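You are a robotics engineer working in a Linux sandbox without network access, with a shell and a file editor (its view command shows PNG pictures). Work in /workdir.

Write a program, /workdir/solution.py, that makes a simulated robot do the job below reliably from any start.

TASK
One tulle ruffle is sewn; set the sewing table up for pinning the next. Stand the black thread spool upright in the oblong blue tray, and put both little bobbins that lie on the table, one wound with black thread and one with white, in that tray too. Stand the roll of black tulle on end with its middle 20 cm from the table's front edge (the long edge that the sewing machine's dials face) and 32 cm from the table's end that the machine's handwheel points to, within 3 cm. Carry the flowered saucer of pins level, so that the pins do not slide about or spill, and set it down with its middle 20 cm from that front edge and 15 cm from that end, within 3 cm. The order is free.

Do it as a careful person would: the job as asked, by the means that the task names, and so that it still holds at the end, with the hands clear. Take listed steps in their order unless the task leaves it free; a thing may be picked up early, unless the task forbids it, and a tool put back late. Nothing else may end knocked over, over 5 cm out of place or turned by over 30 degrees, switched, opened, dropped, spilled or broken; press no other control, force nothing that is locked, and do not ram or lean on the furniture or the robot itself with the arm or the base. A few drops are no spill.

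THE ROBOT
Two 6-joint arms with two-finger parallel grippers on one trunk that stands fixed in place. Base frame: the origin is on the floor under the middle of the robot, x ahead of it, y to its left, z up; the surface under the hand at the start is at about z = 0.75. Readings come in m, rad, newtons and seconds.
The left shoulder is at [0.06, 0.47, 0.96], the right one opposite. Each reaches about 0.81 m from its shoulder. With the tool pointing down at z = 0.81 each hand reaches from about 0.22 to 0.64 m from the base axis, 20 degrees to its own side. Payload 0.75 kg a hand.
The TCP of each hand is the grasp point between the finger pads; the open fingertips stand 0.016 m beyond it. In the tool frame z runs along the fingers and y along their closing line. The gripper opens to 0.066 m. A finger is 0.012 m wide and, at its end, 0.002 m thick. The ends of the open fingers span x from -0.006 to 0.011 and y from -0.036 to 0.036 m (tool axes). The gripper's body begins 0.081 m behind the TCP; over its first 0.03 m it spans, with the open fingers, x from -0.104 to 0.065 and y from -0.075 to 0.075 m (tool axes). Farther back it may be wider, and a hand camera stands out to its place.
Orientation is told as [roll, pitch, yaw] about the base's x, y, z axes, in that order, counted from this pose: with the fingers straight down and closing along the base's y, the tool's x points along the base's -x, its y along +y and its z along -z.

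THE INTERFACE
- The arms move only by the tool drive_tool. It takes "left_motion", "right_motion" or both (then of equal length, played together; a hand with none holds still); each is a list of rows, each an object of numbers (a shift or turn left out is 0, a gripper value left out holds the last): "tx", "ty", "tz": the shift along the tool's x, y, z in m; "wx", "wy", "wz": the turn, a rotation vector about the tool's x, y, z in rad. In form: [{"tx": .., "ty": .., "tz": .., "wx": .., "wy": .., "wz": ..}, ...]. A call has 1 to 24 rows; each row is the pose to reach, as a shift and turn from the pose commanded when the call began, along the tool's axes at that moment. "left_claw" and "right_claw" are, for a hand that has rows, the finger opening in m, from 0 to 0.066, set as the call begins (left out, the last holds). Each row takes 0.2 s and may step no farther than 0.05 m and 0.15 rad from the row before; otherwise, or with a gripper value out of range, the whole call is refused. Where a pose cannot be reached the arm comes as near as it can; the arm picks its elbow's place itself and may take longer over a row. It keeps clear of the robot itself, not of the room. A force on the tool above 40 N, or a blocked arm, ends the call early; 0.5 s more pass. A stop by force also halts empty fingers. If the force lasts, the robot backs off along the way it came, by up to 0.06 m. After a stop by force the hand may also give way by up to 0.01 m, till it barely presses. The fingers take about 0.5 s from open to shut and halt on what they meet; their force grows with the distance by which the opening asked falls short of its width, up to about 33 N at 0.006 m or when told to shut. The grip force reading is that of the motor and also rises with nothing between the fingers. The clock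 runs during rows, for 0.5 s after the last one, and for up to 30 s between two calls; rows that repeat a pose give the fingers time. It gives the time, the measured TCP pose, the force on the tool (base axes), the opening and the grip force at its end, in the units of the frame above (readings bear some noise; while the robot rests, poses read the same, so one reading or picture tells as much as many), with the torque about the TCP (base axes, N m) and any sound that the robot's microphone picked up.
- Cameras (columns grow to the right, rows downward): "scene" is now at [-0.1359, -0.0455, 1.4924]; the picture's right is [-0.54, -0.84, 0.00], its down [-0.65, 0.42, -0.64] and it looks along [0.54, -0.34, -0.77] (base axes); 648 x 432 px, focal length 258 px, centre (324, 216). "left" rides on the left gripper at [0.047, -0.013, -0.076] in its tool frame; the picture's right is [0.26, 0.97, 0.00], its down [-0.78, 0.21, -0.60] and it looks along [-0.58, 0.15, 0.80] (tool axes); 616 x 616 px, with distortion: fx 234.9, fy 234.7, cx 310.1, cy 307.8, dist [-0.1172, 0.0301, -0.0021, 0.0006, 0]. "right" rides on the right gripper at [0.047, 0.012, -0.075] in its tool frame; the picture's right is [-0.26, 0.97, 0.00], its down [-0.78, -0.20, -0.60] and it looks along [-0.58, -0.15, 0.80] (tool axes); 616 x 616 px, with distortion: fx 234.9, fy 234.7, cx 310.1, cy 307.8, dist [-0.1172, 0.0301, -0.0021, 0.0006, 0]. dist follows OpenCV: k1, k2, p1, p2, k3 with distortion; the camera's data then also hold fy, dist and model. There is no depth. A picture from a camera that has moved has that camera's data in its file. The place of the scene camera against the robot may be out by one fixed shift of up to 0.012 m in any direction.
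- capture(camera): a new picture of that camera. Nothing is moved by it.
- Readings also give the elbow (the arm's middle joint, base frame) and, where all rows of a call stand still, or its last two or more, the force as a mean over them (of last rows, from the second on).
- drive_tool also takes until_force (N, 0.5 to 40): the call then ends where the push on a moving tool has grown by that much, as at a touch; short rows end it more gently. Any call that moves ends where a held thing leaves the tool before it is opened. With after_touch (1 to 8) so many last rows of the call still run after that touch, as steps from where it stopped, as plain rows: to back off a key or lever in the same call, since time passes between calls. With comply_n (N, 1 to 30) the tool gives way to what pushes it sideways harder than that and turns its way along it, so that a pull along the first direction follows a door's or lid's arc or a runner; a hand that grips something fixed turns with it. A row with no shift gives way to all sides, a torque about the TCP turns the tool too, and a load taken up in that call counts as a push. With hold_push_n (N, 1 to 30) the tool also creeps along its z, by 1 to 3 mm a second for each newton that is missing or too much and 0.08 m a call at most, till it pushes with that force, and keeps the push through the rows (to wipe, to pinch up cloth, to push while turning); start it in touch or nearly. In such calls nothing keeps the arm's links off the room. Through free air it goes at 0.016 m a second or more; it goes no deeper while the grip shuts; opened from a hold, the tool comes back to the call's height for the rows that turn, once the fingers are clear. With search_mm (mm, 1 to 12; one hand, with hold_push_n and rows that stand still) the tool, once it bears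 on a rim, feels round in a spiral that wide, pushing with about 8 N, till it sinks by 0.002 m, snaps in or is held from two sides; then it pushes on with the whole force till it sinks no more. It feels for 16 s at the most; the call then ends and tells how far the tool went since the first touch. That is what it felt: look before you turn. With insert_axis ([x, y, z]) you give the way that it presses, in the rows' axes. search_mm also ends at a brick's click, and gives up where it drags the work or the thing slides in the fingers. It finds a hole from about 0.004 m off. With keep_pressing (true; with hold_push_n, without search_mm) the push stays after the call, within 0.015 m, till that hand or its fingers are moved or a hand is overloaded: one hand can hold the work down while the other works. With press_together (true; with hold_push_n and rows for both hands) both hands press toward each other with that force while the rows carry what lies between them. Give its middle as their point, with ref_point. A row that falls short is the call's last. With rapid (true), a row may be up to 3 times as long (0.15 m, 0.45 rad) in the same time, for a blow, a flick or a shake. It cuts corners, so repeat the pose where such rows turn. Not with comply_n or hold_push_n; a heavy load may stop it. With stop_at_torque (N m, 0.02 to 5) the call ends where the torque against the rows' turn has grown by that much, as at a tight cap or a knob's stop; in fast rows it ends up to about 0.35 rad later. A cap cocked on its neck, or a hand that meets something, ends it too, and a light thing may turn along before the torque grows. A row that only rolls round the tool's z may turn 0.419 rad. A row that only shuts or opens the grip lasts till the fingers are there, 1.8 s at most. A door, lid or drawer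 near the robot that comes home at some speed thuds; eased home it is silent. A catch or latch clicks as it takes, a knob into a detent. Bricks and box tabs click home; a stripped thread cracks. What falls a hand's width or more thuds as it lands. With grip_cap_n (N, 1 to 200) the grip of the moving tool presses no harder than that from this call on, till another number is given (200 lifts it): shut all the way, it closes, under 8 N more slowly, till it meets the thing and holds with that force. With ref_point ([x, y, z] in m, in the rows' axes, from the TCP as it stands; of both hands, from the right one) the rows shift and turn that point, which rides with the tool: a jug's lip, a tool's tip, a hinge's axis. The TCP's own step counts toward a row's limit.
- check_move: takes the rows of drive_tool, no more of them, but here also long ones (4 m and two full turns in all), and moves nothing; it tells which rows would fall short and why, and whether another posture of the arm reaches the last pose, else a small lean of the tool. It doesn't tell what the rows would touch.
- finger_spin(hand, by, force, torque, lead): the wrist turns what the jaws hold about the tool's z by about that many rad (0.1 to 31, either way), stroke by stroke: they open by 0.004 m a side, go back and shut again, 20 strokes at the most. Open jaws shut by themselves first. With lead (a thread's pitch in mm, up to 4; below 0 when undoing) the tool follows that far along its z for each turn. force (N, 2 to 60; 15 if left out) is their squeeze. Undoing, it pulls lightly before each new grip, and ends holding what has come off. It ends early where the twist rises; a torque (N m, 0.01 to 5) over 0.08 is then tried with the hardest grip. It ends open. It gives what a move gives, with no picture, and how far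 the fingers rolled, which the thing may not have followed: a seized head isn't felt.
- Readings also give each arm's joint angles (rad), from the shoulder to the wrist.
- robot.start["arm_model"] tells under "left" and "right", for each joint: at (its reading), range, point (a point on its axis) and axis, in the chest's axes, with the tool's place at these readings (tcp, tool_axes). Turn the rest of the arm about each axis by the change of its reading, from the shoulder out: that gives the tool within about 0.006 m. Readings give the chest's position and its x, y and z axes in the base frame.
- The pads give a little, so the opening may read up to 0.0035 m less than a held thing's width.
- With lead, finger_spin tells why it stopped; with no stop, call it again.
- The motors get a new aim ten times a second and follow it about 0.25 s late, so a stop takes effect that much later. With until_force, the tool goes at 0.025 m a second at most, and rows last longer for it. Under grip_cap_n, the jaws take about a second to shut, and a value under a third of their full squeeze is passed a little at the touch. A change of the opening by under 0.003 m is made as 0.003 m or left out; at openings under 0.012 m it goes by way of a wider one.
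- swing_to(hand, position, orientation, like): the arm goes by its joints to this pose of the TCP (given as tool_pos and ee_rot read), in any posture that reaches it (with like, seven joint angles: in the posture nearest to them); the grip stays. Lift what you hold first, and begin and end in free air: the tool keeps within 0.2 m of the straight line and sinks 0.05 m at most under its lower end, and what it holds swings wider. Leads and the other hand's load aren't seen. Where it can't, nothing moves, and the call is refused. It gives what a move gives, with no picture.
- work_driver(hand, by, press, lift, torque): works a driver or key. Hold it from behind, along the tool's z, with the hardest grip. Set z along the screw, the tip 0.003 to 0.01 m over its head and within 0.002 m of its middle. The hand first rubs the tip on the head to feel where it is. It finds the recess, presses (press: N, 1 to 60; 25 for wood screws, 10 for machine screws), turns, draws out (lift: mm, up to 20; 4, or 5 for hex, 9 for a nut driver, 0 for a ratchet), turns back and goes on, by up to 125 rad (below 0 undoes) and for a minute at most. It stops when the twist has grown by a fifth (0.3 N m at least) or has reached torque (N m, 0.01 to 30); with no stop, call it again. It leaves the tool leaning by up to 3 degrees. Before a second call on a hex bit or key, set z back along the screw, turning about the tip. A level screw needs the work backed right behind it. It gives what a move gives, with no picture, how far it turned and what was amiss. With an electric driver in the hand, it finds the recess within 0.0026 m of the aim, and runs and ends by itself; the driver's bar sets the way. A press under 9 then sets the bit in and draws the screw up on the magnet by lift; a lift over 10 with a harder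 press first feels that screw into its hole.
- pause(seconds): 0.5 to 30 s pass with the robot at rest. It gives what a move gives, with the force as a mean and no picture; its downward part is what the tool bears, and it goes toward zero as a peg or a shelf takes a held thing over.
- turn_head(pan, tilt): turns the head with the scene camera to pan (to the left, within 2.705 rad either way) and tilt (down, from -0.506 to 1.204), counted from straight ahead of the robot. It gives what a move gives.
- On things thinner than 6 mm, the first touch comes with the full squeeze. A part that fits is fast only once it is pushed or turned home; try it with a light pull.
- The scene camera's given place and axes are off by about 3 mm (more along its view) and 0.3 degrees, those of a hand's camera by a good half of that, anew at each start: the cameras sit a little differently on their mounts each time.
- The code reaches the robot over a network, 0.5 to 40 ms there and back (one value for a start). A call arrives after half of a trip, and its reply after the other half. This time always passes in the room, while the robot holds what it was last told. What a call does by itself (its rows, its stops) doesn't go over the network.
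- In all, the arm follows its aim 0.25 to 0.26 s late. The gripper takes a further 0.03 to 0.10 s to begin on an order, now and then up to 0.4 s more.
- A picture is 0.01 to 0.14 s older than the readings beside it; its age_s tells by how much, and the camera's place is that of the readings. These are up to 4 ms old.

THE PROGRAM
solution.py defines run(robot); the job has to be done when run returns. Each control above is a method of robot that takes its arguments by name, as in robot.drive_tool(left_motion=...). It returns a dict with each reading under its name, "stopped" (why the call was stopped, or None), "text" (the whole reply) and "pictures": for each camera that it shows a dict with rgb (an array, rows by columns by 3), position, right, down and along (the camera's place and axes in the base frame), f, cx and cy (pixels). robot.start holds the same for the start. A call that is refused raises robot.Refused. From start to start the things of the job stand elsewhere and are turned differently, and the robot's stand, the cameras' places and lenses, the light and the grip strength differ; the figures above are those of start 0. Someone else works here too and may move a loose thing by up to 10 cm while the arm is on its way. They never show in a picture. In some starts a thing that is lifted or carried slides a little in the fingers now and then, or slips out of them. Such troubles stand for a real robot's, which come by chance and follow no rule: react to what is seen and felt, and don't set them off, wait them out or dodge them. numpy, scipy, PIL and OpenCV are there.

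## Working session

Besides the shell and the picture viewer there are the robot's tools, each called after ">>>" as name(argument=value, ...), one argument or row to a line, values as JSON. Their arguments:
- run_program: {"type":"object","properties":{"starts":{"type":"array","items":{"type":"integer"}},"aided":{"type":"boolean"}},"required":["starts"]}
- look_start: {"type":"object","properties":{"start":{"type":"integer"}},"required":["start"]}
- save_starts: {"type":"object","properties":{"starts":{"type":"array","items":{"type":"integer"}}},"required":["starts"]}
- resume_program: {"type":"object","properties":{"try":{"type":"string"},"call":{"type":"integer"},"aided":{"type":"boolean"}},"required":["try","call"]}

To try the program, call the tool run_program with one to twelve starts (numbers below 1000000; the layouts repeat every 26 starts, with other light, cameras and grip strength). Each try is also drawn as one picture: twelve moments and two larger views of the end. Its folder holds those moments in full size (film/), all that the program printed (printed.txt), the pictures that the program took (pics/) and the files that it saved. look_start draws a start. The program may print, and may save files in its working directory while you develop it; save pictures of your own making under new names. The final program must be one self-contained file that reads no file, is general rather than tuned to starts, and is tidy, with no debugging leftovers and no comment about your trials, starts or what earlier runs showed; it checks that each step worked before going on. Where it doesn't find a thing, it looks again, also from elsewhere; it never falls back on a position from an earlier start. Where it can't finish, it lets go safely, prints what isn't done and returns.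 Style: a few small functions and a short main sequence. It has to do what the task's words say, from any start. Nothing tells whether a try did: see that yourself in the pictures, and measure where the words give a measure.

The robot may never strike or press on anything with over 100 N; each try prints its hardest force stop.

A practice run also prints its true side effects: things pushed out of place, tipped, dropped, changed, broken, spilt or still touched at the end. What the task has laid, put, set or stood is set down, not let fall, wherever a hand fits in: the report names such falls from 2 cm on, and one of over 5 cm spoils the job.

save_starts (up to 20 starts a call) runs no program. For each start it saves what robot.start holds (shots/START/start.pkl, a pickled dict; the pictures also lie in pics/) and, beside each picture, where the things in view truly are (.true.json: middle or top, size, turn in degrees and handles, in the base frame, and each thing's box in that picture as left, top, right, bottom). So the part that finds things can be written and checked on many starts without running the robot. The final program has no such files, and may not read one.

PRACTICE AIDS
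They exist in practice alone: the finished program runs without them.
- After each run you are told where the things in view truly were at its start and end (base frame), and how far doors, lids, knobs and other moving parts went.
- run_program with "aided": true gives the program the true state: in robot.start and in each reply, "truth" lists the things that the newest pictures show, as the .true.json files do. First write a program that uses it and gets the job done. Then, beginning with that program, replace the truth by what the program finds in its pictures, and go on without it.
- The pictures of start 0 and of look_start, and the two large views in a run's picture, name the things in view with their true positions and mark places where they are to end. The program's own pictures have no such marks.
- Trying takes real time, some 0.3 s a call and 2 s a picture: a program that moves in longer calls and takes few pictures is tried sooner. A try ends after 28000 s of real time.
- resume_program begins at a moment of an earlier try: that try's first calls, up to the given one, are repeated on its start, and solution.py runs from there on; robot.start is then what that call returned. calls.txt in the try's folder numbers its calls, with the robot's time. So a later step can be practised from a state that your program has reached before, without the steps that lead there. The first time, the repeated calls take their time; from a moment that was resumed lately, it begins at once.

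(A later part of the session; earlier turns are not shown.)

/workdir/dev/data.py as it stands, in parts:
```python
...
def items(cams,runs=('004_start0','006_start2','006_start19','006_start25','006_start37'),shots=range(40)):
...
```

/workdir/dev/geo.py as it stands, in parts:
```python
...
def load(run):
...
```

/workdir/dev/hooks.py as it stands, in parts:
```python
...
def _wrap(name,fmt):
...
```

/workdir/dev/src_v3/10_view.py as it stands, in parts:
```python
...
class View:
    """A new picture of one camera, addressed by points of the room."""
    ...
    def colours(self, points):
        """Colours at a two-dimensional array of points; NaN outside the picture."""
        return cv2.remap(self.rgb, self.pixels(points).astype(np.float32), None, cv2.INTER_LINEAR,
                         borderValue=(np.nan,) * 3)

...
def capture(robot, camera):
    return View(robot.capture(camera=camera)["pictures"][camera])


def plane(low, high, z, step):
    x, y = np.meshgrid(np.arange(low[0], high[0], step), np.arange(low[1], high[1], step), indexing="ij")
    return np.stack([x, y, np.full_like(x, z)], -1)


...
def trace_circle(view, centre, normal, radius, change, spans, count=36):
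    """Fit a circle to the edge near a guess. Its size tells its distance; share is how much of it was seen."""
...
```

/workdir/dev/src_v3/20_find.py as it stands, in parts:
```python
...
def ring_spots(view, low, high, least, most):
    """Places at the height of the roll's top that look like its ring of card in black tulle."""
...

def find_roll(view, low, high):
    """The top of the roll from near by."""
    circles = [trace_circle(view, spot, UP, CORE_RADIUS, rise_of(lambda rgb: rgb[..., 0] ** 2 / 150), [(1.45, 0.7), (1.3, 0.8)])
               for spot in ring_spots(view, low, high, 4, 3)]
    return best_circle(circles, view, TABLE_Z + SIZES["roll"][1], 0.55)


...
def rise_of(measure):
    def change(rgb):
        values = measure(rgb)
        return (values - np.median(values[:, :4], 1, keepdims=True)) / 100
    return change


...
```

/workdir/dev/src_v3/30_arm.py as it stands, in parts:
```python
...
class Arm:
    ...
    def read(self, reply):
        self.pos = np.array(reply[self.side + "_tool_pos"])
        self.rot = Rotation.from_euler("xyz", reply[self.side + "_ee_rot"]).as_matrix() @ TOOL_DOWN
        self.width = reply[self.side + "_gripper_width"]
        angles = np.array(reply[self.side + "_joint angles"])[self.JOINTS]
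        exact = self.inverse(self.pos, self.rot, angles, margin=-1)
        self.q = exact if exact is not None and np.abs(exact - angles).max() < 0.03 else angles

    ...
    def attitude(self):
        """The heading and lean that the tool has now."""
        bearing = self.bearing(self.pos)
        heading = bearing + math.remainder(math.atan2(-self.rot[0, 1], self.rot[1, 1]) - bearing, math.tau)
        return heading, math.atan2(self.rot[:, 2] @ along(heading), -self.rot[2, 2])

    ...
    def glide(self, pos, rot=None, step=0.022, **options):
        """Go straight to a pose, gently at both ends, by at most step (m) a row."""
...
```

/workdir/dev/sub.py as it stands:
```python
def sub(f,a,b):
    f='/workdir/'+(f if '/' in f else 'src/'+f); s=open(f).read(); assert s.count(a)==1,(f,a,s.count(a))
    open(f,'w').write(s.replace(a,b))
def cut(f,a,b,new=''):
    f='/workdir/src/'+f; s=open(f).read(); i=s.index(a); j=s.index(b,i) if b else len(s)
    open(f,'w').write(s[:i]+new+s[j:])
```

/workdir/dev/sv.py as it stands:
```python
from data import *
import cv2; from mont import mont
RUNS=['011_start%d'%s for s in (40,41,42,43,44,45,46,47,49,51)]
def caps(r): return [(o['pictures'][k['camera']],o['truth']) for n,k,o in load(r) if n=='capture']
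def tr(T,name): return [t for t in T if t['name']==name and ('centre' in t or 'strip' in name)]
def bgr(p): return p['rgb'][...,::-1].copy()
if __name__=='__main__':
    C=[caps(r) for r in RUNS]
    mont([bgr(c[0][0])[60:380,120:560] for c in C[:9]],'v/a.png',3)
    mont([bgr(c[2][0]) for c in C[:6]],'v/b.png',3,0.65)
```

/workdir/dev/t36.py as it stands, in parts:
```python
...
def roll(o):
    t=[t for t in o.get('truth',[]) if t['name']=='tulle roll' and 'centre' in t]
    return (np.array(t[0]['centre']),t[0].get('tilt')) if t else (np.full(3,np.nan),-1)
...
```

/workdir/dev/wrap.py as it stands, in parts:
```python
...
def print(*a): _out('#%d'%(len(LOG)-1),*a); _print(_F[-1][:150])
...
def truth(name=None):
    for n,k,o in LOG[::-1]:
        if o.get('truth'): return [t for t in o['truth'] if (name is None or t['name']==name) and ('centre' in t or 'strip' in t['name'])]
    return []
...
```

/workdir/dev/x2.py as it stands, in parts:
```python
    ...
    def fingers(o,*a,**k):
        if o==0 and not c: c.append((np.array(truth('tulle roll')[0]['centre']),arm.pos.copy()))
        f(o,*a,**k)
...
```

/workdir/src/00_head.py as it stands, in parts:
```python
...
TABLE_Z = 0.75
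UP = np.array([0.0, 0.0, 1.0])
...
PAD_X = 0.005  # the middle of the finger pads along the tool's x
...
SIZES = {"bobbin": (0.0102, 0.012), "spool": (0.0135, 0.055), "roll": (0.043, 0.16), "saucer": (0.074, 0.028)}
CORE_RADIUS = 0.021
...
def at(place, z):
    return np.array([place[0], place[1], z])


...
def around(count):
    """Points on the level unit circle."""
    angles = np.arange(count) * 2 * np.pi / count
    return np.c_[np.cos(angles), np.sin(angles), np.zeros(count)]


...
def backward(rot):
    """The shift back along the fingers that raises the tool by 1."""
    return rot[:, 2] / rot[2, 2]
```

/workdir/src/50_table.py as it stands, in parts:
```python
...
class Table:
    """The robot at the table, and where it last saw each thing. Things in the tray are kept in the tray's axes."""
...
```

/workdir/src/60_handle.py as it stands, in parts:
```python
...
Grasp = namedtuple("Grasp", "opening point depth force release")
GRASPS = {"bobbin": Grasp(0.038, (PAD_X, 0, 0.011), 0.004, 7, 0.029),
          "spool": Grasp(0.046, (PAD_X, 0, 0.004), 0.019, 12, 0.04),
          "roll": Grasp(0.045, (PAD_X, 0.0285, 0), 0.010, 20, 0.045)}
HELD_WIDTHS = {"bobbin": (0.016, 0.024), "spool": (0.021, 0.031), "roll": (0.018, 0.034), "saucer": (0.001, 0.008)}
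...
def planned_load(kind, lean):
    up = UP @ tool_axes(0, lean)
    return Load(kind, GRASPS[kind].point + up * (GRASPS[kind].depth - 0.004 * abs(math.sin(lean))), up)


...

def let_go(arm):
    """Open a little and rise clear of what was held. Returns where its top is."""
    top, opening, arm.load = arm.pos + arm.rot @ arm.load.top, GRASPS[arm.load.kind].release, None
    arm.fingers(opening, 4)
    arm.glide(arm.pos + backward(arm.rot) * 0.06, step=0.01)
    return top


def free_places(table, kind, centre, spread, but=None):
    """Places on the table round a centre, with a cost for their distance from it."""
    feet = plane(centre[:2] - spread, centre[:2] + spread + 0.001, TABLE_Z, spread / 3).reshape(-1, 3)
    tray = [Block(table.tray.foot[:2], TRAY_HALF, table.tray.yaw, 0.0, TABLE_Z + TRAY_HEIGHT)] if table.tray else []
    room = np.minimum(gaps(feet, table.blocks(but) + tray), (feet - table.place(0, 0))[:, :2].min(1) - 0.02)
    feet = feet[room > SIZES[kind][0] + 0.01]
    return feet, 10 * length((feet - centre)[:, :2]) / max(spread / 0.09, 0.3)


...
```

```bash
cd /workdir && cat build.sh dev/wrap.py dev/hooks.py dev/x2.py && cat dev/t36.py && cat dev/sub.py && cat dev/pv.py dev/res.py && ls runs | tail -30
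```

```text
#!/bin/bash
# build.sh final | dev | <experiment file>
cd /workdir
case $1 in
 final) cat src/*.py > solution.py;;
 dev) cat src/*.py dev/wrap.py dev/hooks.py > solution.py;;
 *) cat src/*.py $1 dev/wrap.py dev/hooks.py > solution.py;;
esac
python3 -c "import solution"


# ================= DEV ONLY
import pickle, time, traceback
LOG=[]; _F=[]; _print=print
def _out(*a): _F.append(' '.join(map(str,a)))
def print(*a): _out('#%d'%(len(LOG)-1),*a); _print(_F[-1][:150])
np.set_printoptions(precision=4,suppress=True,linewidth=200)
class Rec:
    def __init__(s,robot):
        s.r=robot; s.start=robot.start; s.Refused=robot.Refused; LOG.append(('start',{},robot.start))
        if 'arm_model' not in s.start: s.start['arm_model']=pickle.load(open('/workdir/shots/0/start.pkl','rb'))['arm_model']
    def __getattr__(s,n):
        f=getattr(s.r,n)
        def g(**k):
            o=f(**k); LOG.append((n,k,o)); return o
        return g
def truth(name=None):
    for n,k,o in LOG[::-1]:
        if o.get('truth'): return [t for t in o['truth'] if (name is None or t['name']==name) and ('centre' in t or 'strip' in t['name'])]
    return []
_run=run
def run(robot):
    try: _run(Rec(robot))
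    except Exception: _out(traceback.format_exc()); _print(traceback.format_exc()[-600:])
    finally:
        for n,k,o in LOG:
            for p in o.get('pictures',{}).values(): p['png']=cv2.imencode('.png',p['rgb'])[1]; p['rgb']=None
        open('trace.txt','w').write('\n'.join(_F)+'\n')
        pickle.dump(LOG,open('log.pkl','wb'))
def _mm(a): return np.round(np.array(a)*1e3).astype(int)
def _wrap(name,fmt):
    f=globals()[name]
    def g(*a,**k):
        n=len(LOG); r=f(*a,**k)
        try:
            s=fmt(r,*a,**k)
            if s: _out('#%d-%d %s %s'%(n,len(LOG)-1,name,s))
        except Exception as e: _out('hook',name,repr(e))
        return r
    globals()[name]=g
_N={'bobbin':'wound bobbin','spool':'thread spool','roll':'tulle roll','saucer':'flowered saucer','tray':'bobbin tray'}
def _near(kind,p):
    T=[t for t in truth(_N[kind]) if 'foot_top_z' in t]
    return min(T,key=lambda t:length(np.array(t['centre'][:2])-p[:2])) if T else None
def _d(kind,p):
    t=_near(kind,p)
    if t is None: return ''
    c=np.array([*t['centre'][:2],t['centre'][2]+(SIZES[kind][1]/2 if kind!='tray' else -0.008)])
    return 'e%s%s'%(_mm(p-c),'T%d'%t['tilt'] if t['tilt'] else '')
_look=Table.look
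def _look2(table,arm):
    s=_look(table,arm)
    _out('#%d look %s tcp%s tray %s | %s | in %s'%(len(LOG)-1,arm.side[0],_mm(arm.pos),s.tray and '%s%s'%(_mm(s.tray.foot),_d('tray',s.tray.foot)),' '.join('%s%s%s%s'%(t.kind[0],{True:'K',False:'Y',None:''}[t.wanted] if t.kind=='spool' else '',_mm(t.top),_d(t.kind,t.top)) for t in s.loose),' '.join('%s%s'%(t.kind[0],_mm(t.top)) for t in s.inside)))
    return s
Table.look=_look2
_wrap('plan_transfer',lambda r,table,kind,*a:r and '%s %s h%.0f l%.0f c%.1f tot%.1f end%s'%(kind,r.arm.side,np.degrees(r.pick.heading),np.degrees(r.pick.lean),r.pick.cost,r.cost,_mm(r.end)))
_wrap('put_stance',lambda r,table,arm,*a,**k:arm.load and r and 'h%.0f c%.1f pos%s'%(np.degrees(r.heading),r.cost,_mm(r.pos)))
_wrap('pick_up',lambda r,table,arm,*a:'w%.4f top%s tcp%s'%(arm.width,_mm(arm.load.top),_mm(arm.pos)))
_wrap('measure_load',lambda r,arm,*a:'w%.4f top%s %s'%(arm.width,_mm(arm.load.top),_d(arm.load.kind,arm.pos+arm.rot@arm.load.top)))
_wrap('lower',lambda r,arm,pos,rot:'off%s'%_mm(arm.pos-pos))
_wrap('find_corner',lambda r,table:'%s %.1f'%(_mm(table.corner[0]),np.degrees(table.corner[1]))+''.join(' e%s'%_mm(table.corner[0]-t['top']+[0.14,0.818,0]) for t in truth('sewing table front strip')[:1]))
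_wrap('survey',lambda r,table,need:' '.join('%s %s'%(k,None if p is None else '%s%s'%(_mm(p),_d(k,p))) for k,p in (('roll',table.roll),('saucer',table.saucer),('tray',table.tray and table.tray.foot))))
_wrap('find_roll',lambda r,*a:'None' if r is None else '%s%s %.2f'%(_mm(r.centre),_d('roll',r.centre),r.share))
for _n in ('follow_saucer','find_saucer'): _wrap(_n,lambda r,view,*a:view.rgb.shape[0]>500 and ('None' if r is None else '%s%s n%s %.2f'%(_mm(r.centre),_d('saucer',r.centre),np.degrees(r.normal[:2]).round(1),r.share)))
_wrap('watch_saucer',lambda r,table,arm:'w%.4f c%s roll %.1f pitch %.1f z%d true%s'%(arm.width,_mm(arm.load.top),np.degrees(arm.load.up[0]),np.degrees(math.asin(-arm.load.up[2])),arm.pos[2]*1e3,[(t['centre'][2],t['tilt']) for t in truth('flowered saucer')]))
_wrap('saucer_headings',lambda r,*a:str(np.degrees(r)))


def run(robot):
    table = Table(robot); arm = table.arms['right']; park_arms(table, True)
    seen = survey(table, lambda: table.roll)
    stance = min(filter(None,(pick_stance(table, arm, 'roll', seen, lean) for lean in LEANS[:4])), key=lambda s:s.cost)
    def locate(top):
        circle = find_roll(capture(table.robot, arm.side), top - 0.13, top + 0.13)
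        return circle and circle.centre
    c=[]
    f=arm.fingers
    def fingers(o,*a,**k):
        if o==0 and not c: c.append((np.array(truth('tulle roll')[0]['centre']),arm.pos.copy()))
        f(o,*a,**k)
    arm.fingers=fingers
    pick_up(table, arm, 'roll', seen, stance, locate)
    s='lean%d top%s w%.1f T%d:'%(np.degrees(stance.lean),_mm(arm.load.top),arm.width*1e3,truth('tulle roll')[0]['tilt'])
    for i in range(5):
        arm.fingers(0.04,3); t=truth('tulle roll')[0]
        d=(np.array(t['centre'])-c[0][0]-(arm.pos-c[0][1]))@arm.rot
        arm.fingers(0,6,grip_cap_n=20); s+=' %.0f,%.0f/T%d>w%.1f/T%d'%(d[0]*1e3,d[1]*1e3,t['tilt'],arm.width*1e3,truth('tulle roll')[0]['tilt'])
    _print(s); let_go(arm); capture(robot,'right')
import sys,glob,pickle,numpy as np
from scipy.spatial.transform import Rotation as Ro
np.set_printoptions(linewidth=200,suppress=True)
def roll(o):
    t=[t for t in o.get('truth',[]) if t['name']=='tulle roll' and 'centre' in t]
    return (np.array(t[0]['centre']),t[0].get('tilt')) if t else (np.full(3,np.nan),-1)
for run in sorted(glob.glob('/workdir/runs/0*_start*')):
    name=run.split('/')[-1]
    if name[:3] not in sys.argv[1:]: continue
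    L=pickle.load(open(run+'/log.pkl','rb'))
    for i,(n,k,o) in enumerate(L):
        if k.get('grip_cap_n')==20:
            s='right' if 'right_claw' in k else 'left'
            j=next((j for j in range(i+1,len(L)) if s+'_claw' in L[j][1]),None)
            if j is None: continue
            R=Ro.from_euler('xyz',L[j][2][s+'_ee_rot']).as_matrix()@np.diag([-1,1,-1.]); lean=np.degrees(np.arccos(-R[2,2]))
            a,b,c=roll(L[j-1][2]),roll(L[j][2]),roll(L[j+1][2]); p0,p1,p2=roll(L[i-4][2]),roll(L[i-1][2]),roll(o)
            f=lambda v:'%4.0f%4.0f%4.0f'%tuple(v*1e3*[1,1,1])
            print(name[4:].ljust(9),'lean%3.0f w%.1f tcpz %.0f/%.0f'%(lean,o[s+'_gripper_width']*1e3,o[s+'_tool_pos'][2]*1e3,L[j][2][s+'_tool_pos'][2]*1e3),'| in',f((p1[0]-p0[0])@R),'T',p1[1],'| shut',f((p2[0]-p1[0])@R),'T',p2[1],'| down T',a[1],'open',f((b[0]-a[0])@R),'T',b[1],'| out',f((c[0]-b[0])@R),'T',c[1])
def sub(f,a,b):
    f='/workdir/'+(f if '/' in f else 'src/'+f); s=open(f).read(); assert s.count(a)==1,(f,a,s.count(a))
    open(f,'w').write(s.replace(a,b))
def cut(f,a,b,new=''):
    f='/workdir/src/'+f; s=open(f).read(); i=s.index(a); j=s.index(b,i) if b else len(s)
    open(f,'w').write(s[:i]+new+s[j:])
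# usage: pv.py run idx... : montage of the captures at those log indices
import sys; sys.path[:0]=['/workdir','/workdir/dev']
from geo import *; from mont import mont
import os
L=load(sys.argv[1]); ims=[]
crop=os.environ.get('CROP'); sc=float(os.environ.get('SC',0.6)); cols=int(os.environ.get('COLS',3))
for i in map(int,sys.argv[2:]):
    n,k,o=L[i]; p=o['pictures'][k['camera']]; im=p['rgb'][...,::-1].copy()
    if crop: a,b,c,d=map(int,crop.split(',')); im=im[b:d,a:c].copy()
    cv2.putText(im,str(i),(5,25),0,0.8,(0,0,255),2); ims.append(im)
if os.path.exists('v/a.png'): os.remove('v/a.png')
mont(ims,'v/a.png',cols,sc)
# end state of aided runs: errors of roll and saucer (mm), things in the tray's axes, tray shift
from lib import *
import os
for run in sorted(sum((glob.glob(f'/workdir/runs/{a}*') for a in sys.argv[1:]),[])):
    run=os.path.basename(run); L=load(run); S={}
    for n,k,o in L:
        T=o.get('truth') or []
        for name in ('tulle roll','flowered saucer','bobbin tray','sewing table front strip'):
            if tr(T,name): S[name]=tr(T,name)[0]
    st=np.array(S['sewing table front strip']['top'][:2])-[.14,.818]
    print(run,len(L),'roll',((S['tulle roll']['centre'][:2]-st-[.2,.32])*1e3).round(),'saucer',((S['flowered saucer']['centre'][:2]-st-[.2,.15])*1e3).round())
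020_start87
020_start88
020_start94
020_start98
021_start77
022_start77
023_start77
024_start77
025_start103
025_start104
025_start107
025_start111
025_start113
025_start117
025_start120
025_start122
025_start123
025_start125
025_start127
025_start128
026_start117
027_start117
028_start102
028_start111
028_start113
028_start117
028_start120
028_start67
028_start68
028_start85
```

```bash
cd /workdir && cp -r src dev/src_v4 && python3 - <<'E'
import sys; sys.path[:0]=['/workdir/dev']
from sub import *
sub('60_handle.py','''"roll": Grasp(0.045, (PAD_X, 0.0285, 0), 0.010, 20, 0.045)}''','''"roll": Grasp(0.045, (0.003, 0.0295, 0), 0.006, 20, 0.038)}''')
cut('60_handle.py','def let_go(arm):','def free_places','''def leave_core(arm, top):
    """Draw the finger a little out of the roll. If the roll rises with it, set it back and try another opening."""
    start, ring = arm.pos, top + around(36) * np.linspace(0.014, 0.026, 7)[:, None, None]
    for opening in (0.034, 0.042, 0.031, 0.038):
        before = capture(arm.robot, arm.side)
        arm.glide(start + backward(arm.rot) * 0.016, step=0.005)
        if not moves_with_camera(before, capture(arm.robot, arm.side), ring):
            return
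        arm.glide(start, step=0.005)
        arm.fingers(opening, 4)


def let_go(arm):
    """Open a little and rise clear of what was held. Returns where its top is."""
    start, top, kind = arm.pos, arm.pos + arm.rot @ arm.load.top, arm.load.kind
    arm.load = None
    arm.fingers(GRASPS[kind].release, 4)
    if kind == "roll":
        leave_core(arm, at(top, TABLE_Z + SIZES[kind][1]))
    arm.glide(start + backward(arm.rot) * 0.06, step=0.01)
    return top


''')
sub('10_view.py','''def plane(low, high, z, step):''','''def moves_with_camera(before, after, points):
    """Whether what the first picture shows at these points has gone along with the camera rather than stayed."""
    stayed, went = (np.nanmean(np.abs(after.colours(points + shift) - before.colours(points))) for shift in (0, after.pos - before.pos))
    return went < stayed


def plane(low, high, z, step):''')
E
cat >> dev/hooks.py <<'E'
def _mw(r,before,after,points):
    return '%s %s true%s'%(r,np.round([np.nanmean(np.abs(after.colours(points + shift) - before.colours(points))) for shift in (0, after.pos - before.pos)],1),[(t['centre'],t['tilt']) for t in truth('tulle roll')])
_wrap('moves_with_camera',_mw)
E
cat > dev/x3.py <<'E'


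def run(robot):
    table = Table(robot); arm = table.arms['right']
    GRASPS['roll']=GRASPS['roll']._replace(release=0.045)
    arm.load=planned_load('roll',arm.attitude()[1])
    arm.load=arm.load._replace(top=arm.load.top+[0,0,-0.004])
    let_go(arm); capture(robot,'right')
    _print('\n'.join(_F)); _print(truth('tulle roll'))
E
./build.sh dev/x3.py; grep -n "" runs/025_start117/calls.txt | sed -n 135,152p | cut -c1-150
```

```text
135:135 241.9 s capture
136:136 244.4 s drive_tool
137:137 244.4 s capture
138:138 246.5 s drive_tool
139:139 246.5 s capture
140:140 249.0 s drive_tool
141:141 250.9 s drive_tool
142:142 255.2 s drive_tool
143:143 256.9 s drive_tool
144:144 258.2 s drive_tool
145:145 259.5 s drive_tool
146:146 260.8 s drive_tool
147:147 261.5 s drive_tool
148:148 263.5 s drive_tool
149:149 266.4 s drive_tool
150:150 271.4 s drive_tool
151:151 271.4 s capture
152:152 272.9 s capture
```

>>> resume_program(
  try="025_start117",
  call=147,
  aided=true,
)

```text
start 117: the program ran to its end; ended at 273 s after 11 calls; force stops 0; side effects: none; picture: runs/029_start117/film.png
truly, at the start (base frame, m): thread spool middle [0.359, 0.196, 0.777], turned -61.0 degrees; bobbin tray top [0.359, 0.075, 0.752], turned 14.0 degrees; wound bobbin middle [0.379, -0.091, 0.756], turned 79.0 degrees; wound bobbin middle [0.243, 0.04, 0.756], turned 129.0 degrees; tulle roll middle [0.531, -0.212, 0.83], turned -15.0 degrees; sewing table front strip top [0.31, 0.398, 0.75], turned -90.0 degrees; flowered saucer middle [0.71, -0.277, 0.764], turned -135.0 degrees; bobbin tray middle [0.359, 0.075, 0.758], turned 14.0 degrees; thread spool middle [0.36, 0.348, 0.777], turned -90.0 degrees; gathered tulle ruffle middle [0.593, 0.07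, 0.78], its own corners [[0.547, -0.018, 0.751], [0.554, 0.158, 0.786], [0.554, 0.168, 0.812], [0.546, 0.01, 0.816]], 44% lying open
truly, at the end (base frame, m): thread spool middle [0.354, 0.075, 0.781], turned -31.0 degrees; bobbin tray top [0.359, 0.075, 0.752], turned 14.0 degrees; wound bobbin middle [0.37, 0.046, 0.76], turned 41.0 degrees; wound bobbin middle [0.354, 0.105, 0.76], turned 48.0 degrees; tulle roll middle [0.377, -0.1, 0.83], turned -2.0 degrees; sewing table front strip top [0.31, 0.398, 0.75], turned -90.0 degrees; flowered saucer middle [0.71, -0.277, 0.764], turned -135.0 degrees; bobbin tray middle [0.359, 0.075, 0.758], turned 14.0 degrees; thread spool middle [0.36, 0.348, 0.777], turned -90.0 degrees; gathered tulle ruffle middle [0.593, 0.07, 0.78], its own corners [[0.547, -0.018, 0.751], [0.554, 0.158, 0.786], [0.554, 0.168, 0.812], [0.546, 0.01, 0.816]], 44% lying open
truly, parts that move: stitch pattern dial turns from 0 (shut) to 180 (open) degrees: 0 at the start, 0 to 0 on the way, 0 at the end
#5-4 moves_with_camera True [20.1 19.8] true[([0.377, -0.1, 0.83], 0)]
#10-9 moves_with_camera False [16.8 18.8] true[([0.377, -0.1, 0.83], 0)]
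[{'name': 'tulle roll', 'centre': [0.377, -0.1, 0.83], 'size': [0.086, 0.084, 0.16], 'yaw': -2.0, 'tilt': 0, 'foot_top_z': [0.75, 0.91]}]
```

```bash
cd /workdir && python3 - <<'E'
import sys; sys.path[:0]=['/workdir','/workdir/dev']
from lib import *
L=load('029_start117')
for i,(n,k,o) in enumerate(L): print(i,n,{a:b for a,b in k.items() if 'motion' not in a},o.get('right_tool_pos'),o.get('right_gripper_width'),[(t['centre'],t['tilt']) for t in o.get('truth',[]) if t['name']=='tulle roll' and 'centre' in t])
E
SC=0.8 COLS=2 python3 dev/pv.py 029_start117 2 4 7 9; cat dev/lib.py
```

```text
0 start {} [0.3849, -0.1312, 0.8951] 0.025 [([0.379, -0.102, 0.831], 2)]
1 drive_tool {'right_claw': 0.045} [0.3851, -0.131, 0.8963] 0.0452 [([0.379, -0.097, 0.831], 3)]
2 capture {'camera': 'right'} [0.3851, -0.131, 0.8963] 0.0452 [([0.379, -0.097, 0.831], 3)]
3 drive_tool {} [0.3812, -0.1327, 0.9024] 0.0452 [([0.377, -0.1, 0.83], 0)]
4 capture {'camera': 'right'} [0.3812, -0.1327, 0.9024] 0.0452 [([0.377, -0.1, 0.83], 0)]
5 drive_tool {} [0.3856, -0.1316, 0.8972] 0.0452 [([0.377, -0.1, 0.83], 0)]
6 drive_tool {'right_claw': 0.034} [0.386, -0.1314, 0.8973] 0.0343 [([0.378, -0.102, 0.831], 1)]
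7 capture {'camera': 'right'} [0.386, -0.1314, 0.8973] 0.0343 [([0.378, -0.102, 0.831], 1)]
8 drive_tool {} [0.382, -0.1304, 0.9125] 0.0343 [([0.377, -0.1, 0.83], 0)]
9 capture {'camera': 'right'} [0.382, -0.1304, 0.9125] 0.0343 [([0.377, -0.1, 0.83], 0)]
10 drive_tool {} [0.3768, -0.1308, 0.9546] 0.0343 [([0.377, -0.1, 0.83], 0)]
11 capture {'camera': 'right'} [0.3768, -0.1308, 0.9546] 0.0343 [([0.377, -0.1, 0.83], 0)]
import sys,glob; sys.path[:0]=['/workdir','/workdir/dev']
for _f in sorted(glob.glob('/workdir/src/*.py')): exec(compile(open(_f).read(),_f,'exec'))
from sv import *
np.set_printoptions(precision=3,suppress=True,linewidth=190)
def show(a): return np.clip(np.nan_to_num(a),0,255).astype(np.uint8)[...,::-1].copy()
```

View /workdir/v/a.png

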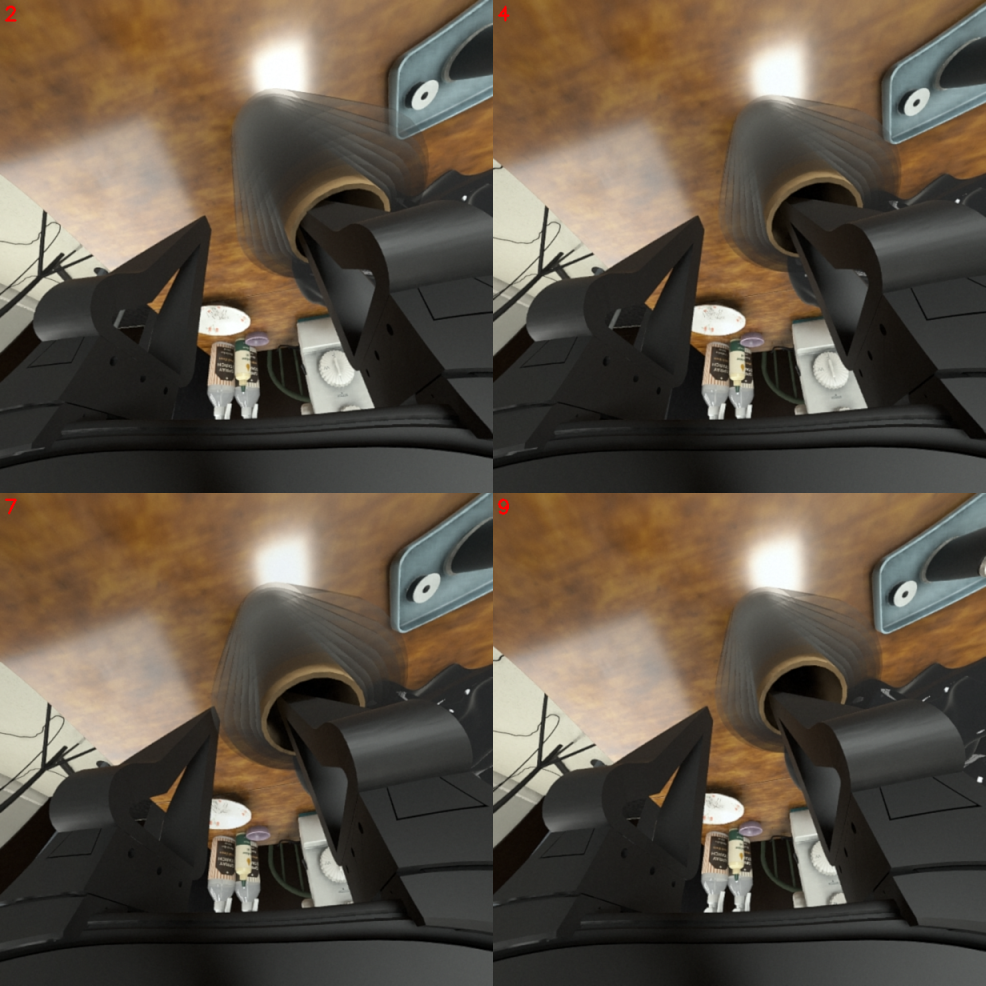

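```bash
cd /workdir && cat > dev/t37.py <<'E'
from lib import *
import os
def core(view,top): return trace_circle(view, top, UP, CORE_RADIUS, rise_of(lambda rgb: rgb[..., 0] ** 2 / 150), [(1.45, 0.7), (1.3, 0.8)])
def rollc(o):
    t=[t for t in o.get('truth',[]) if t['name']=='tulle roll' and 'centre' in t]
    return np.array(t[0]['centre']) if t else None
L=load('029_start117')
for i in (2,4,7,9,11):
    o=L[i][2]; v=View(o['pictures']['right']); top=rollc(o)+UP*.08
    for d in ((0,0,0),(0,0,.016),(0.004,-.004,0),(0,0,-.016)):
        c=core(v,top+d); print(i,d,(c.centre-top)*1e3,'%.2f'%c.share,end=' | ')
    print()
for run in sorted(glob.glob('/workdir/runs/025*')):
    run=os.path.basename(run); L=load(run)
    for i,(n,k,o) in enumerate(L):
        if k.get('grip_cap_n')==20:
            caps=[j for j in range(i) if L[j][0]=='capture'][-2:]
            print(run,end=' ')
            for j in caps:
                o=L[j][2]; v=View(list(o['pictures'].values())[0]); top=rollc(o)+UP*.08
                c=core(v,top); print((c.centre-top)*1e3,'%.2f'%c.share,end=' | ')
            print()
E
cd dev && python3 t37.py
```

```text
2 (0, 0, 0) [ 5.726  4.124 -3.549] 0.56 | 2 (0, 0, 0.016) [-13.397  -8.037  27.087] 0.17 | 2 (0.004, -0.004, 0) [ 5.639  3.972 -3.528] 0.50 | 2 (0, 0, -0.016) [-15.473  -0.888   6.199] 0.19 | 
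4 (0, 0, 0) [ 3.917 -0.135 -3.77 ] 0.58 | 4 (0, 0, 0.016) [-12.035  -7.261  28.217] 0.25 | 4 (0.004, -0.004, 0) [ 4.016 -0.068 -3.877] 0.58 | 4 (0, 0, -0.016) [  5.611   1.905 -10.844] 0.44 | 
7 (0, 0, 0) [ 4.372 -1.575 -4.086] 0.53 | 7 (0, 0, 0.016) [-10.669  -4.674  24.757] 0.22 | 7 (0.004, -0.004, 0) [ 4.306 -1.895 -2.745] 0.42 | 7 (0, 0, -0.016) [  6.275   2.887 -16.601] 0.44 | 
9 (0, 0, 0) [ 4.392  0.405 -3.564] 0.56 | 9 (0, 0, 0.016) [-4.525 -0.815 16.663] 0.36 | 9 (0.004, -0.004, 0) [ 4.323  0.231 -3.578] 0.58 | 9 (0, 0, -0.016) [ 4.283  0.211 -3.561] 0.61 | 
11 (0, 0, 0) [ 6.388  0.099 -3.59 ] 0.75 | 11 (0, 0, 0.016) [ 6.397  0.104 -3.611] 0.75 | 11 (0.004, -0.004, 0) [ 6.39   0.102 -3.591] 0.75 | 11 (0, 0, -0.016) [ 6.379  0.108 -3.543] 0.78 | 
025_start103 [2.025 1.871 1.343] 0.86 | [2.161 0.387 0.987] 0.56 | 
025_start104 [-0.579 -0.249  3.837] 0.78 | [-1.913 -0.74   4.389] 0.53 | 
025_start107 [ 1.938 -2.547 -0.783] 0.78 | [ 2.212 -1.915 -0.485] 0.58 | 
025_start111 [-5.675 -7.101 -2.262] 0.64 | [-3.771 -3.555 -3.163] 0.39 | 
025_start111 [ -6.598 -19.807  34.503] 0.25 | [0. 0. 0.] 0.00 | 
025_start113 [-1.688 -0.087 -1.88 ] 0.75 | [-2.498 -0.528 -1.618] 0.56 | 
025_start117 [ 5.221 -0.66  -3.083] 0.83 | [ 3.416 -0.91  -2.838] 0.53 | 
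025_start120 [-0.264 -0.884 -1.377] 0.78 | [ 0.041 -1.597 -1.346] 0.58 | 
025_start122 [ 1.504 -0.662  0.923] 0.81 | [ 0.646 -0.261  0.868] 0.58 | 
025_start123 [ 1.397  0.49  -1.783] 0.69 | [-1.005  3.72  -3.055] 0.47 | 
025_start125 [ 0.249 -1.215 -1.407] 0.72 | [ 0.22  -3.796 -1.11 ] 0.56 | 
025_start127 [-2.051  1.156  1.006] 0.81 | [-1.017 -0.914  0.78 ] 0.56 | 
025_start128 [-0.471 -2.905 -5.24 ] 0.72 | [ 1.275 -2.776 -5.607] 0.47 | 
```

```bash
cd /workdir && python3 - <<'E'
import sys; sys.path[:0]=['/workdir/dev']
from sub import *
cut('10_view.py','def moves_with_camera','def plane(')
cut('60_handle.py','def leave_core(arm, top):','def let_go','''def core_height(arm, top):
    """How high the hand's camera sees the roll's top, be it at `top` or a little higher."""
    view = capture(arm.robot, arm.side)
    circles = [trace_core(view, top + backward(arm.rot) * rise) for rise in (0, 0.008, -0.008, 0.016)]
    return max(circles, key=lambda circle: circle.share).centre[2]


def leave_core(arm, top):
    """Draw the finger a little out of the roll. If the roll rises with it, set it back and try another opening."""
    start, height = arm.pos, core_height(arm, top)
    for opening in (0.034, 0.042, 0.031, 0.038):
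        arm.glide(start + backward(arm.rot) * 0.016, step=0.005)
        if core_height(arm, top) - height < (arm.pos[2] - start[2]) / 2:
            return
        arm.glide(start, step=0.005)
        arm.fingers(opening, 4)


''')
sub('20_find.py','''def find_roll(view, low, high):
    """The top of the roll from near by."""
    circles = [trace_circle(view, spot, UP, CORE_RADIUS, rise_of(lambda rgb: rgb[..., 0] ** 2 / 150), [(1.45, 0.7), (1.3, 0.8)])
               for spot in ring_spots(view, low, high, 4, 3)]
''','''def trace_core(view, centre):
    return trace_circle(view, centre, UP, CORE_RADIUS, rise_of(lambda rgb: rgb[..., 0] ** 2 / 150), [(1.45, 0.7), (1.3, 0.8)])


def find_roll(view, low, high):
    """The top of the roll from near by."""
    circles = [trace_core(view, spot) for spot in ring_spots(view, low, high, 4, 3)]
''')
s=open('dev/hooks.py').read(); s=s[:s.index('def _mw')]
s+='''_wrap('core_height',lambda r,arm,top:'%.4f tcp %.4f true%s'%(r,arm.pos[2],[(t['centre'],t['tilt']) for t in truth('tulle roll')]))\n'''
open('dev/hooks.py','w').write(s)
E
grep -v "look " runs/025_start111/trace.txt | cut -c1-170 | head -70
```

```text
#3-4 survey roll [ 530 -304  910]e[-1  4  0] saucer [ 709 -279  778]e[0 5 0] tray [371  76 750]
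#3-8 find_corner [ 166 -466  750] 0.0 e[-4  4  0]
#20-19 plan_transfer bobbin left h-92 l0 c1.1 tot3.5 end[338  77 766]
#20-28 pick_up w0.0186 top[3 0 5] tcp[405 132 769]
#30-29 put_stance h-4 c3.0 pos[342  71 771]
#35-34 measure_load w0.0186 top[ 3 -1  9] e[3 7 0]T2
#36-40 lower off[ 1 -2 -1]
#42-41 measure_load w0.0186 top[2 0 7] e[4 6 0]
#48-47 plan_transfer bobbin left h23 l-16 c3.4 tot9.5 end[386  70 766]
#48-47 plan_transfer bobbin right h20 l-16 c0.9 tot2.5 end[300 -40 762]
#48-47 plan_transfer bobbin left h-41 l8 c1.9 tot4.3 end[398  75 766]
#54 Setback: the bobbin is not where it was
#57-56 plan_transfer bobbin left h-155 l16 c4.4 tot8.7 end[389  64 766]
#57-56 plan_transfer bobbin right h-15 l-16 c1.1 tot2.4 end[300   0 762]
#57-56 plan_transfer bobbin left h-27 l8 c0.3 tot2.7 end[398  75 766]
#57-70 pick_up w0.0186 top[5 0 9] tcp[236 -40 770]
#72-71 put_stance h-45 c1.3 pos[305  -5 769]
#73-76 lower off[ 0  0 -1]
#85-84 plan_transfer bobbin left h10 l8 c0.4 tot2.8 end[398  75 766]
#93 Setback: the bobbin is not where it was
#96-95 plan_transfer bobbin left h-36 l8 c2.2 tot4.7 end[398  75 766]
#96-104 pick_up w0.0198 top[6 0 7] tcp[360 -30 771]
#106-105 put_stance h-3 c2.5 pos[415  77 774]
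#110-109 measure_load w0.0198 top[ 5 -1  8] e[4 7 2]T1
#111-114 lower off[ 3 -2  1]
#116-115 measure_load w0.0198 top[ 5 -1  7] e[3 7 1]
#122-121 plan_transfer spool left h-10 l0 c0.0 tot2.5 end[368  85 809]
#122-133 pick_up w0.0256 top[  4   0 -16] tcp[409 238 790]
#135-134 put_stance h-64 c2.4 pos[370  82 793]
#139-138 measure_load w0.0246 top[  4   0 -16] e[3 5 2]T1
#140-143 lower off[ 1 -1  1]
#145-144 measure_load w0.0246 top[  5  -1 -17] e[1 6 1]
#151-154 survey roll [ 530 -304  910]e[-1  4  0] saucer [ 709 -278  778]e[0 6 0] tray [368  77 750]
#155-154 plan_transfer roll right h7 l8 c0.2 tot0.5 end[ 366 -146  910]
#158-157 find_roll [ 526 -317  908]e[-5 -9 -2] 1.00
#160-159 find_roll [ 526 -315  907]e[-5 -7 -3] 0.75
#162-161 find_roll None
#155-162 pick_up w0.0250 top[  2  28 -11] tcp[ 533 -342  896]
#164-163 put_stance h22 c0.2 pos[ 376 -182  899]
#166-171 lower off[ 1 -1 -3]
#174-175 survey roll [ 352 -134  910]e[-3  4  0] saucer [ 708 -280  778]e[-1  4  0] tray [368  77 750]
#176-175 plan_transfer roll right h49 l0 c0.0 tot0.0 end[ 366 -146  910]
#179-178 find_roll [ 361 -155  910]e[  6 -17   0] 0.97
#181-180 find_roll [ 358 -156  908]e[  3 -18  -2] 1.00
#183-182 find_roll [ 358 -153  908]e[  3 -15  -2] 0.75
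#185-184 find_roll None
#176-185 pick_up w0.0250 top[  4  28 -10] tcp[ 382 -169  898]
#187-186 put_stance h44 c0.0 pos[ 395 -183  900]
#189-193 lower off[ 3  0 -2]
#196-197 survey roll [ 362 -144  910]e[-2  6  0] saucer [ 708 -280  778]e[-1  4  0] tray [368  77 750]
#198-198 survey roll [ 362 -146  910]e[-2  4  0] saucer [ 708 -280  778]e[-1  4  0] tray [368  77 750]
#199-198 saucer_headings [45. 75.]
#203-202 follow_saucer [ 695 -262  775]e[-14  22  -3] n[-1.4  1.4] 0.98
#203-202 follow_saucer [ 873 -264  767]e[164  20 -11] n[ 6.4 -0.5] 0.53
#203-202 find_saucer [ 695 -262  775]e[-14  22  -3] n[-1.4  1.4] 0.98
#205-204 follow_saucer [ 698 -259  778]e[-11  25   0] n[-1.9  1.2] 0.93
#205-204 follow_saucer [ 881 -257  757]e[172  27 -21] n[ 2.9 -8.8] 0.57
#205-204 find_saucer [ 698 -259  778]e[-11  25   0] n[-1.9  1.2] 0.93
#207-206 follow_saucer [ 700 -259  779]e[-9 25  1] n[-2.3  0.9] 0.84
#209-208 follow_saucer [ 700 -259  780]e[-9 25  2] n[-2.4  1. ] 0.82
#211-210 follow_saucer [ 702 -261  779]e[-7 23  1] n[-2.2  1.1] 0.74
#211-210 saucer_headings [45. 75.]
#215-214 follow_saucer [ 697 -266  790]e[-10  18   4]T1 n[-0.6  0.9] 0.66
#214-214 watch_saucer w0.0019 c[ 2 38 51] roll -0.7 pitch 31.9 z785 true[(0.772, 1)]
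#217-216 follow_saucer [ 701 -262  797]e[-11  18   4]T1 n[-2.4  1.1] 0.64
#216-216 watch_saucer w0.0019 c[ 2 38 50] roll -0.6 pitch 31.6 z790 true[(0.779, 1)]
#219-218 follow_saucer [ 589 -270  791]e[-12  13   9]T2 n[-3.3  2.2] 0.67
#218-218 watch_saucer w0.0019 c[-2 37 55] roll 1.1 pitch 31.7 z787 true[(0.768, 2)]
#221-220 follow_saucer [ 476 -284  794]e[-10  10  10]T1 n[-1.9  1. ] 0.69
#220-220 watch_saucer w0.0019 c[-1 37 57] roll 0.9 pitch 31.9 z792 true[(0.77, 1)]
```

```bash
cd /workdir && cat > dev/x3.py <<'E'


def run(robot):
    table = Table(robot); arm = table.arms['right']
    load=planned_load('roll',arm.attitude()[1])
    top=at(arm.pos+arm.rot@load.top,0.91)
    core_height(arm,top)
    start=arm.pos
    arm.glide(start + backward(arm.rot) * 0.026, step=0.01)
    core_height(arm,top)
    arm.glide(start, step=0.005)
    arm.load=load
    GRASPS['roll']=GRASPS['roll']._replace(release=0.045)
    let_go(arm); capture(robot,'right')
    _print('\n'.join(_F)); _print(truth('tulle roll'))
E
./build.sh dev/x3.py
```

```text
(no output)
```

>>> resume_program(
  try="025_start117",
  call=148,
  aided=true,
)

```text
start 117: the program ran to its end; ended at 274 s after 10 calls; force stops 0; side effects: none; picture: runs/030_start117/film.png
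truly, at the start (base frame, m): thread spool middle [0.359, 0.196, 0.777], turned -61.0 degrees; bobbin tray top [0.359, 0.075, 0.752], turned 14.0 degrees; wound bobbin middle [0.379, -0.091, 0.756], turned 79.0 degrees; wound bobbin middle [0.243, 0.04, 0.756], turned 129.0 degrees; tulle roll middle [0.531, -0.212, 0.83], turned -15.0 degrees; sewing table front strip top [0.31, 0.398, 0.75], turned -90.0 degrees; flowered saucer middle [0.71, -0.277, 0.764], turned -135.0 degrees; bobbin tray middle [0.359, 0.075, 0.758], turned 14.0 degrees; thread spool middle [0.36, 0.348, 0.777], turned -90.0 degrees; gathered tulle ruffle middle [0.593, 0.07, 0.78], its own corners [[0.547, -0.018, 0.751], [0.554, 0.158, 0.786], [0.554, 0.168, 0.812], [0.546, 0.01, 0.816]], 44% lying open
truly, at the end (base frame, m): thread spool middle [0.354, 0.075, 0.781], turned -31.0 degrees; bobbin tray top [0.359, 0.075, 0.752], turned 14.0 degrees; wound bobbin middle [0.37, 0.046, 0.76], turned 41.0 degrees; wound bobbin middle [0.354, 0.105, 0.76], turned 48.0 degrees; tulle roll middle [0.377, -0.1, 0.83], turned -1.0 degrees; sewing table front strip top [0.31, 0.398, 0.75], turned -90.0 degrees; flowered saucer middle [0.71, -0.277, 0.764], turned -135.0 degrees; bobbin tray middle [0.359, 0.075, 0.758], turned 14.0 degrees; thread spool middle [0.36, 0.348, 0.777], turned -90.0 degrees; gathered tulle ruffle middle [0.593, 0.07, 0.78], its own corners [[0.547, -0.018, 0.751], [0.554, 0.158, 0.786], [0.554, 0.168, 0.812], [0.546, 0.01, 0.816]], 44% lying open
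truly, parts that move: stitch pattern dial turns from 0 (shut) to 180 (open) degrees: 0 at the start, 0 to 0 on the way, 0 at the end
#1-1 core_height 0.9076 tcp 0.8963 true[([0.379, -0.097, 0.831], 3)]
#3-3 core_height 0.9059 tcp 0.9129 true[([0.377, -0.1, 0.83], 0)]
#6-6 core_height 0.9069 tcp 0.8966 true[([0.377, -0.1, 0.83], 0)]
#8-8 core_height 0.9061 tcp 0.9113 true[([0.377, -0.1, 0.83], 0)]
[{'name': 'tulle roll', 'centre': [0.377, -0.1, 0.83], 'size': [0.086, 0.084, 0.16], 'yaw': -1.0, 'tilt': 0, 'foot_top_z': [0.75, 0.91]}]
```

```bash
cd /workdir && cat > dev/x3.py <<'E'


def run(robot):
    table = Table(robot); arm = table.arms['right']
    load=planned_load('roll',arm.attitude()[1])
    top=at(arm.pos+arm.rot@load.top,0.91)
    arm.glide(arm.pos + UP * 0.012, step=0.01)
    arm.glide(at(arm.pos,0.8965), step=0.005)
    leave_core(arm,top)
    arm.glide(arm.pos + backward(arm.rot) * 0.05, step=0.01)
    capture(robot,'right')
    _print('\n'.join(_F)); _print(truth('tulle roll'))
E
./build.sh dev/x3.py
```

```text
(no output)
```

>>> resume_program(
  try="025_start117",
  call=147,
  aided=true,
)

```text
start 117: the program ran to its end; ended at 275 s after 11 calls; force stops 0; side effects: none; picture: runs/031_start117/film.png
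truly, at the start (base frame, m): thread spool middle [0.359, 0.196, 0.777], turned -61.0 degrees; bobbin tray top [0.359, 0.075, 0.752], turned 14.0 degrees; wound bobbin middle [0.379, -0.091, 0.756], turned 79.0 degrees; wound bobbin middle [0.243, 0.04, 0.756], turned 129.0 degrees; tulle roll middle [0.531, -0.212, 0.83], turned -15.0 degrees; sewing table front strip top [0.31, 0.398, 0.75], turned -90.0 degrees; flowered saucer middle [0.71, -0.277, 0.764], turned -135.0 degrees; bobbin tray middle [0.359, 0.075, 0.758], turned 14.0 degrees; thread spool middle [0.36, 0.348, 0.777], turned -90.0 degrees; gathered tulle ruffle middle [0.593, 0.07, 0.78], its own corners [[0.547, -0.018, 0.751], [0.554, 0.158, 0.786], [0.554, 0.168, 0.812], [0.546, 0.01, 0.816]], 44% lying open
truly, at the end (base frame, m): thread spool middle [0.354, 0.075, 0.781], turned -31.0 degrees; bobbin tray top [0.359, 0.075, 0.752], turned 14.0 degrees; wound bobbin middle [0.37, 0.046, 0.76], turned 41.0 degrees; wound bobbin middle [0.354, 0.105, 0.76], turned 48.0 degrees; tulle roll middle [0.375, -0.104, 0.83], turned -1.0 degrees; sewing table front strip top [0.31, 0.398, 0.75], turned -90.0 degrees; flowered saucer middle [0.71, -0.277, 0.764], turned -135.0 degrees; bobbin tray middle [0.359, 0.075, 0.758], turned 14.0 degrees; thread spool middle [0.36, 0.348, 0.777], turned -90.0 degrees; gathered tulle ruffle middle [0.593, 0.07, 0.78], its own corners [[0.547, -0.018, 0.751], [0.554, 0.158, 0.786], [0.554, 0.168, 0.812], [0.546, 0.01, 0.816]], 44% lying open
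truly, parts that move: stitch pattern dial turns from 0 (shut) to 180 (open) degrees: 0 at the start, 0 to 0 on the way, 0 at the end
#3-3 core_height 0.9038 tcp 0.8959 true[([0.376, -0.104, 0.831], 2)]
#5-5 core_height 0.9214 tcp 0.9104 true[([0.374, -0.105, 0.845], 3)]
#9-9 core_height 0.9060 tcp 0.9126 true[([0.375, -0.104, 0.83], 0)]
[{'name': 'tulle roll', 'centre': [0.375, -0.104, 0.83], 'size': [0.086, 0.084, 0.16], 'yaw': -1.0, 'tilt': 0, 'foot_top_z': [0.75, 0.91]}]
```

```bash
cd /workdir && ./build.sh dev
```

```text
(no output)
```

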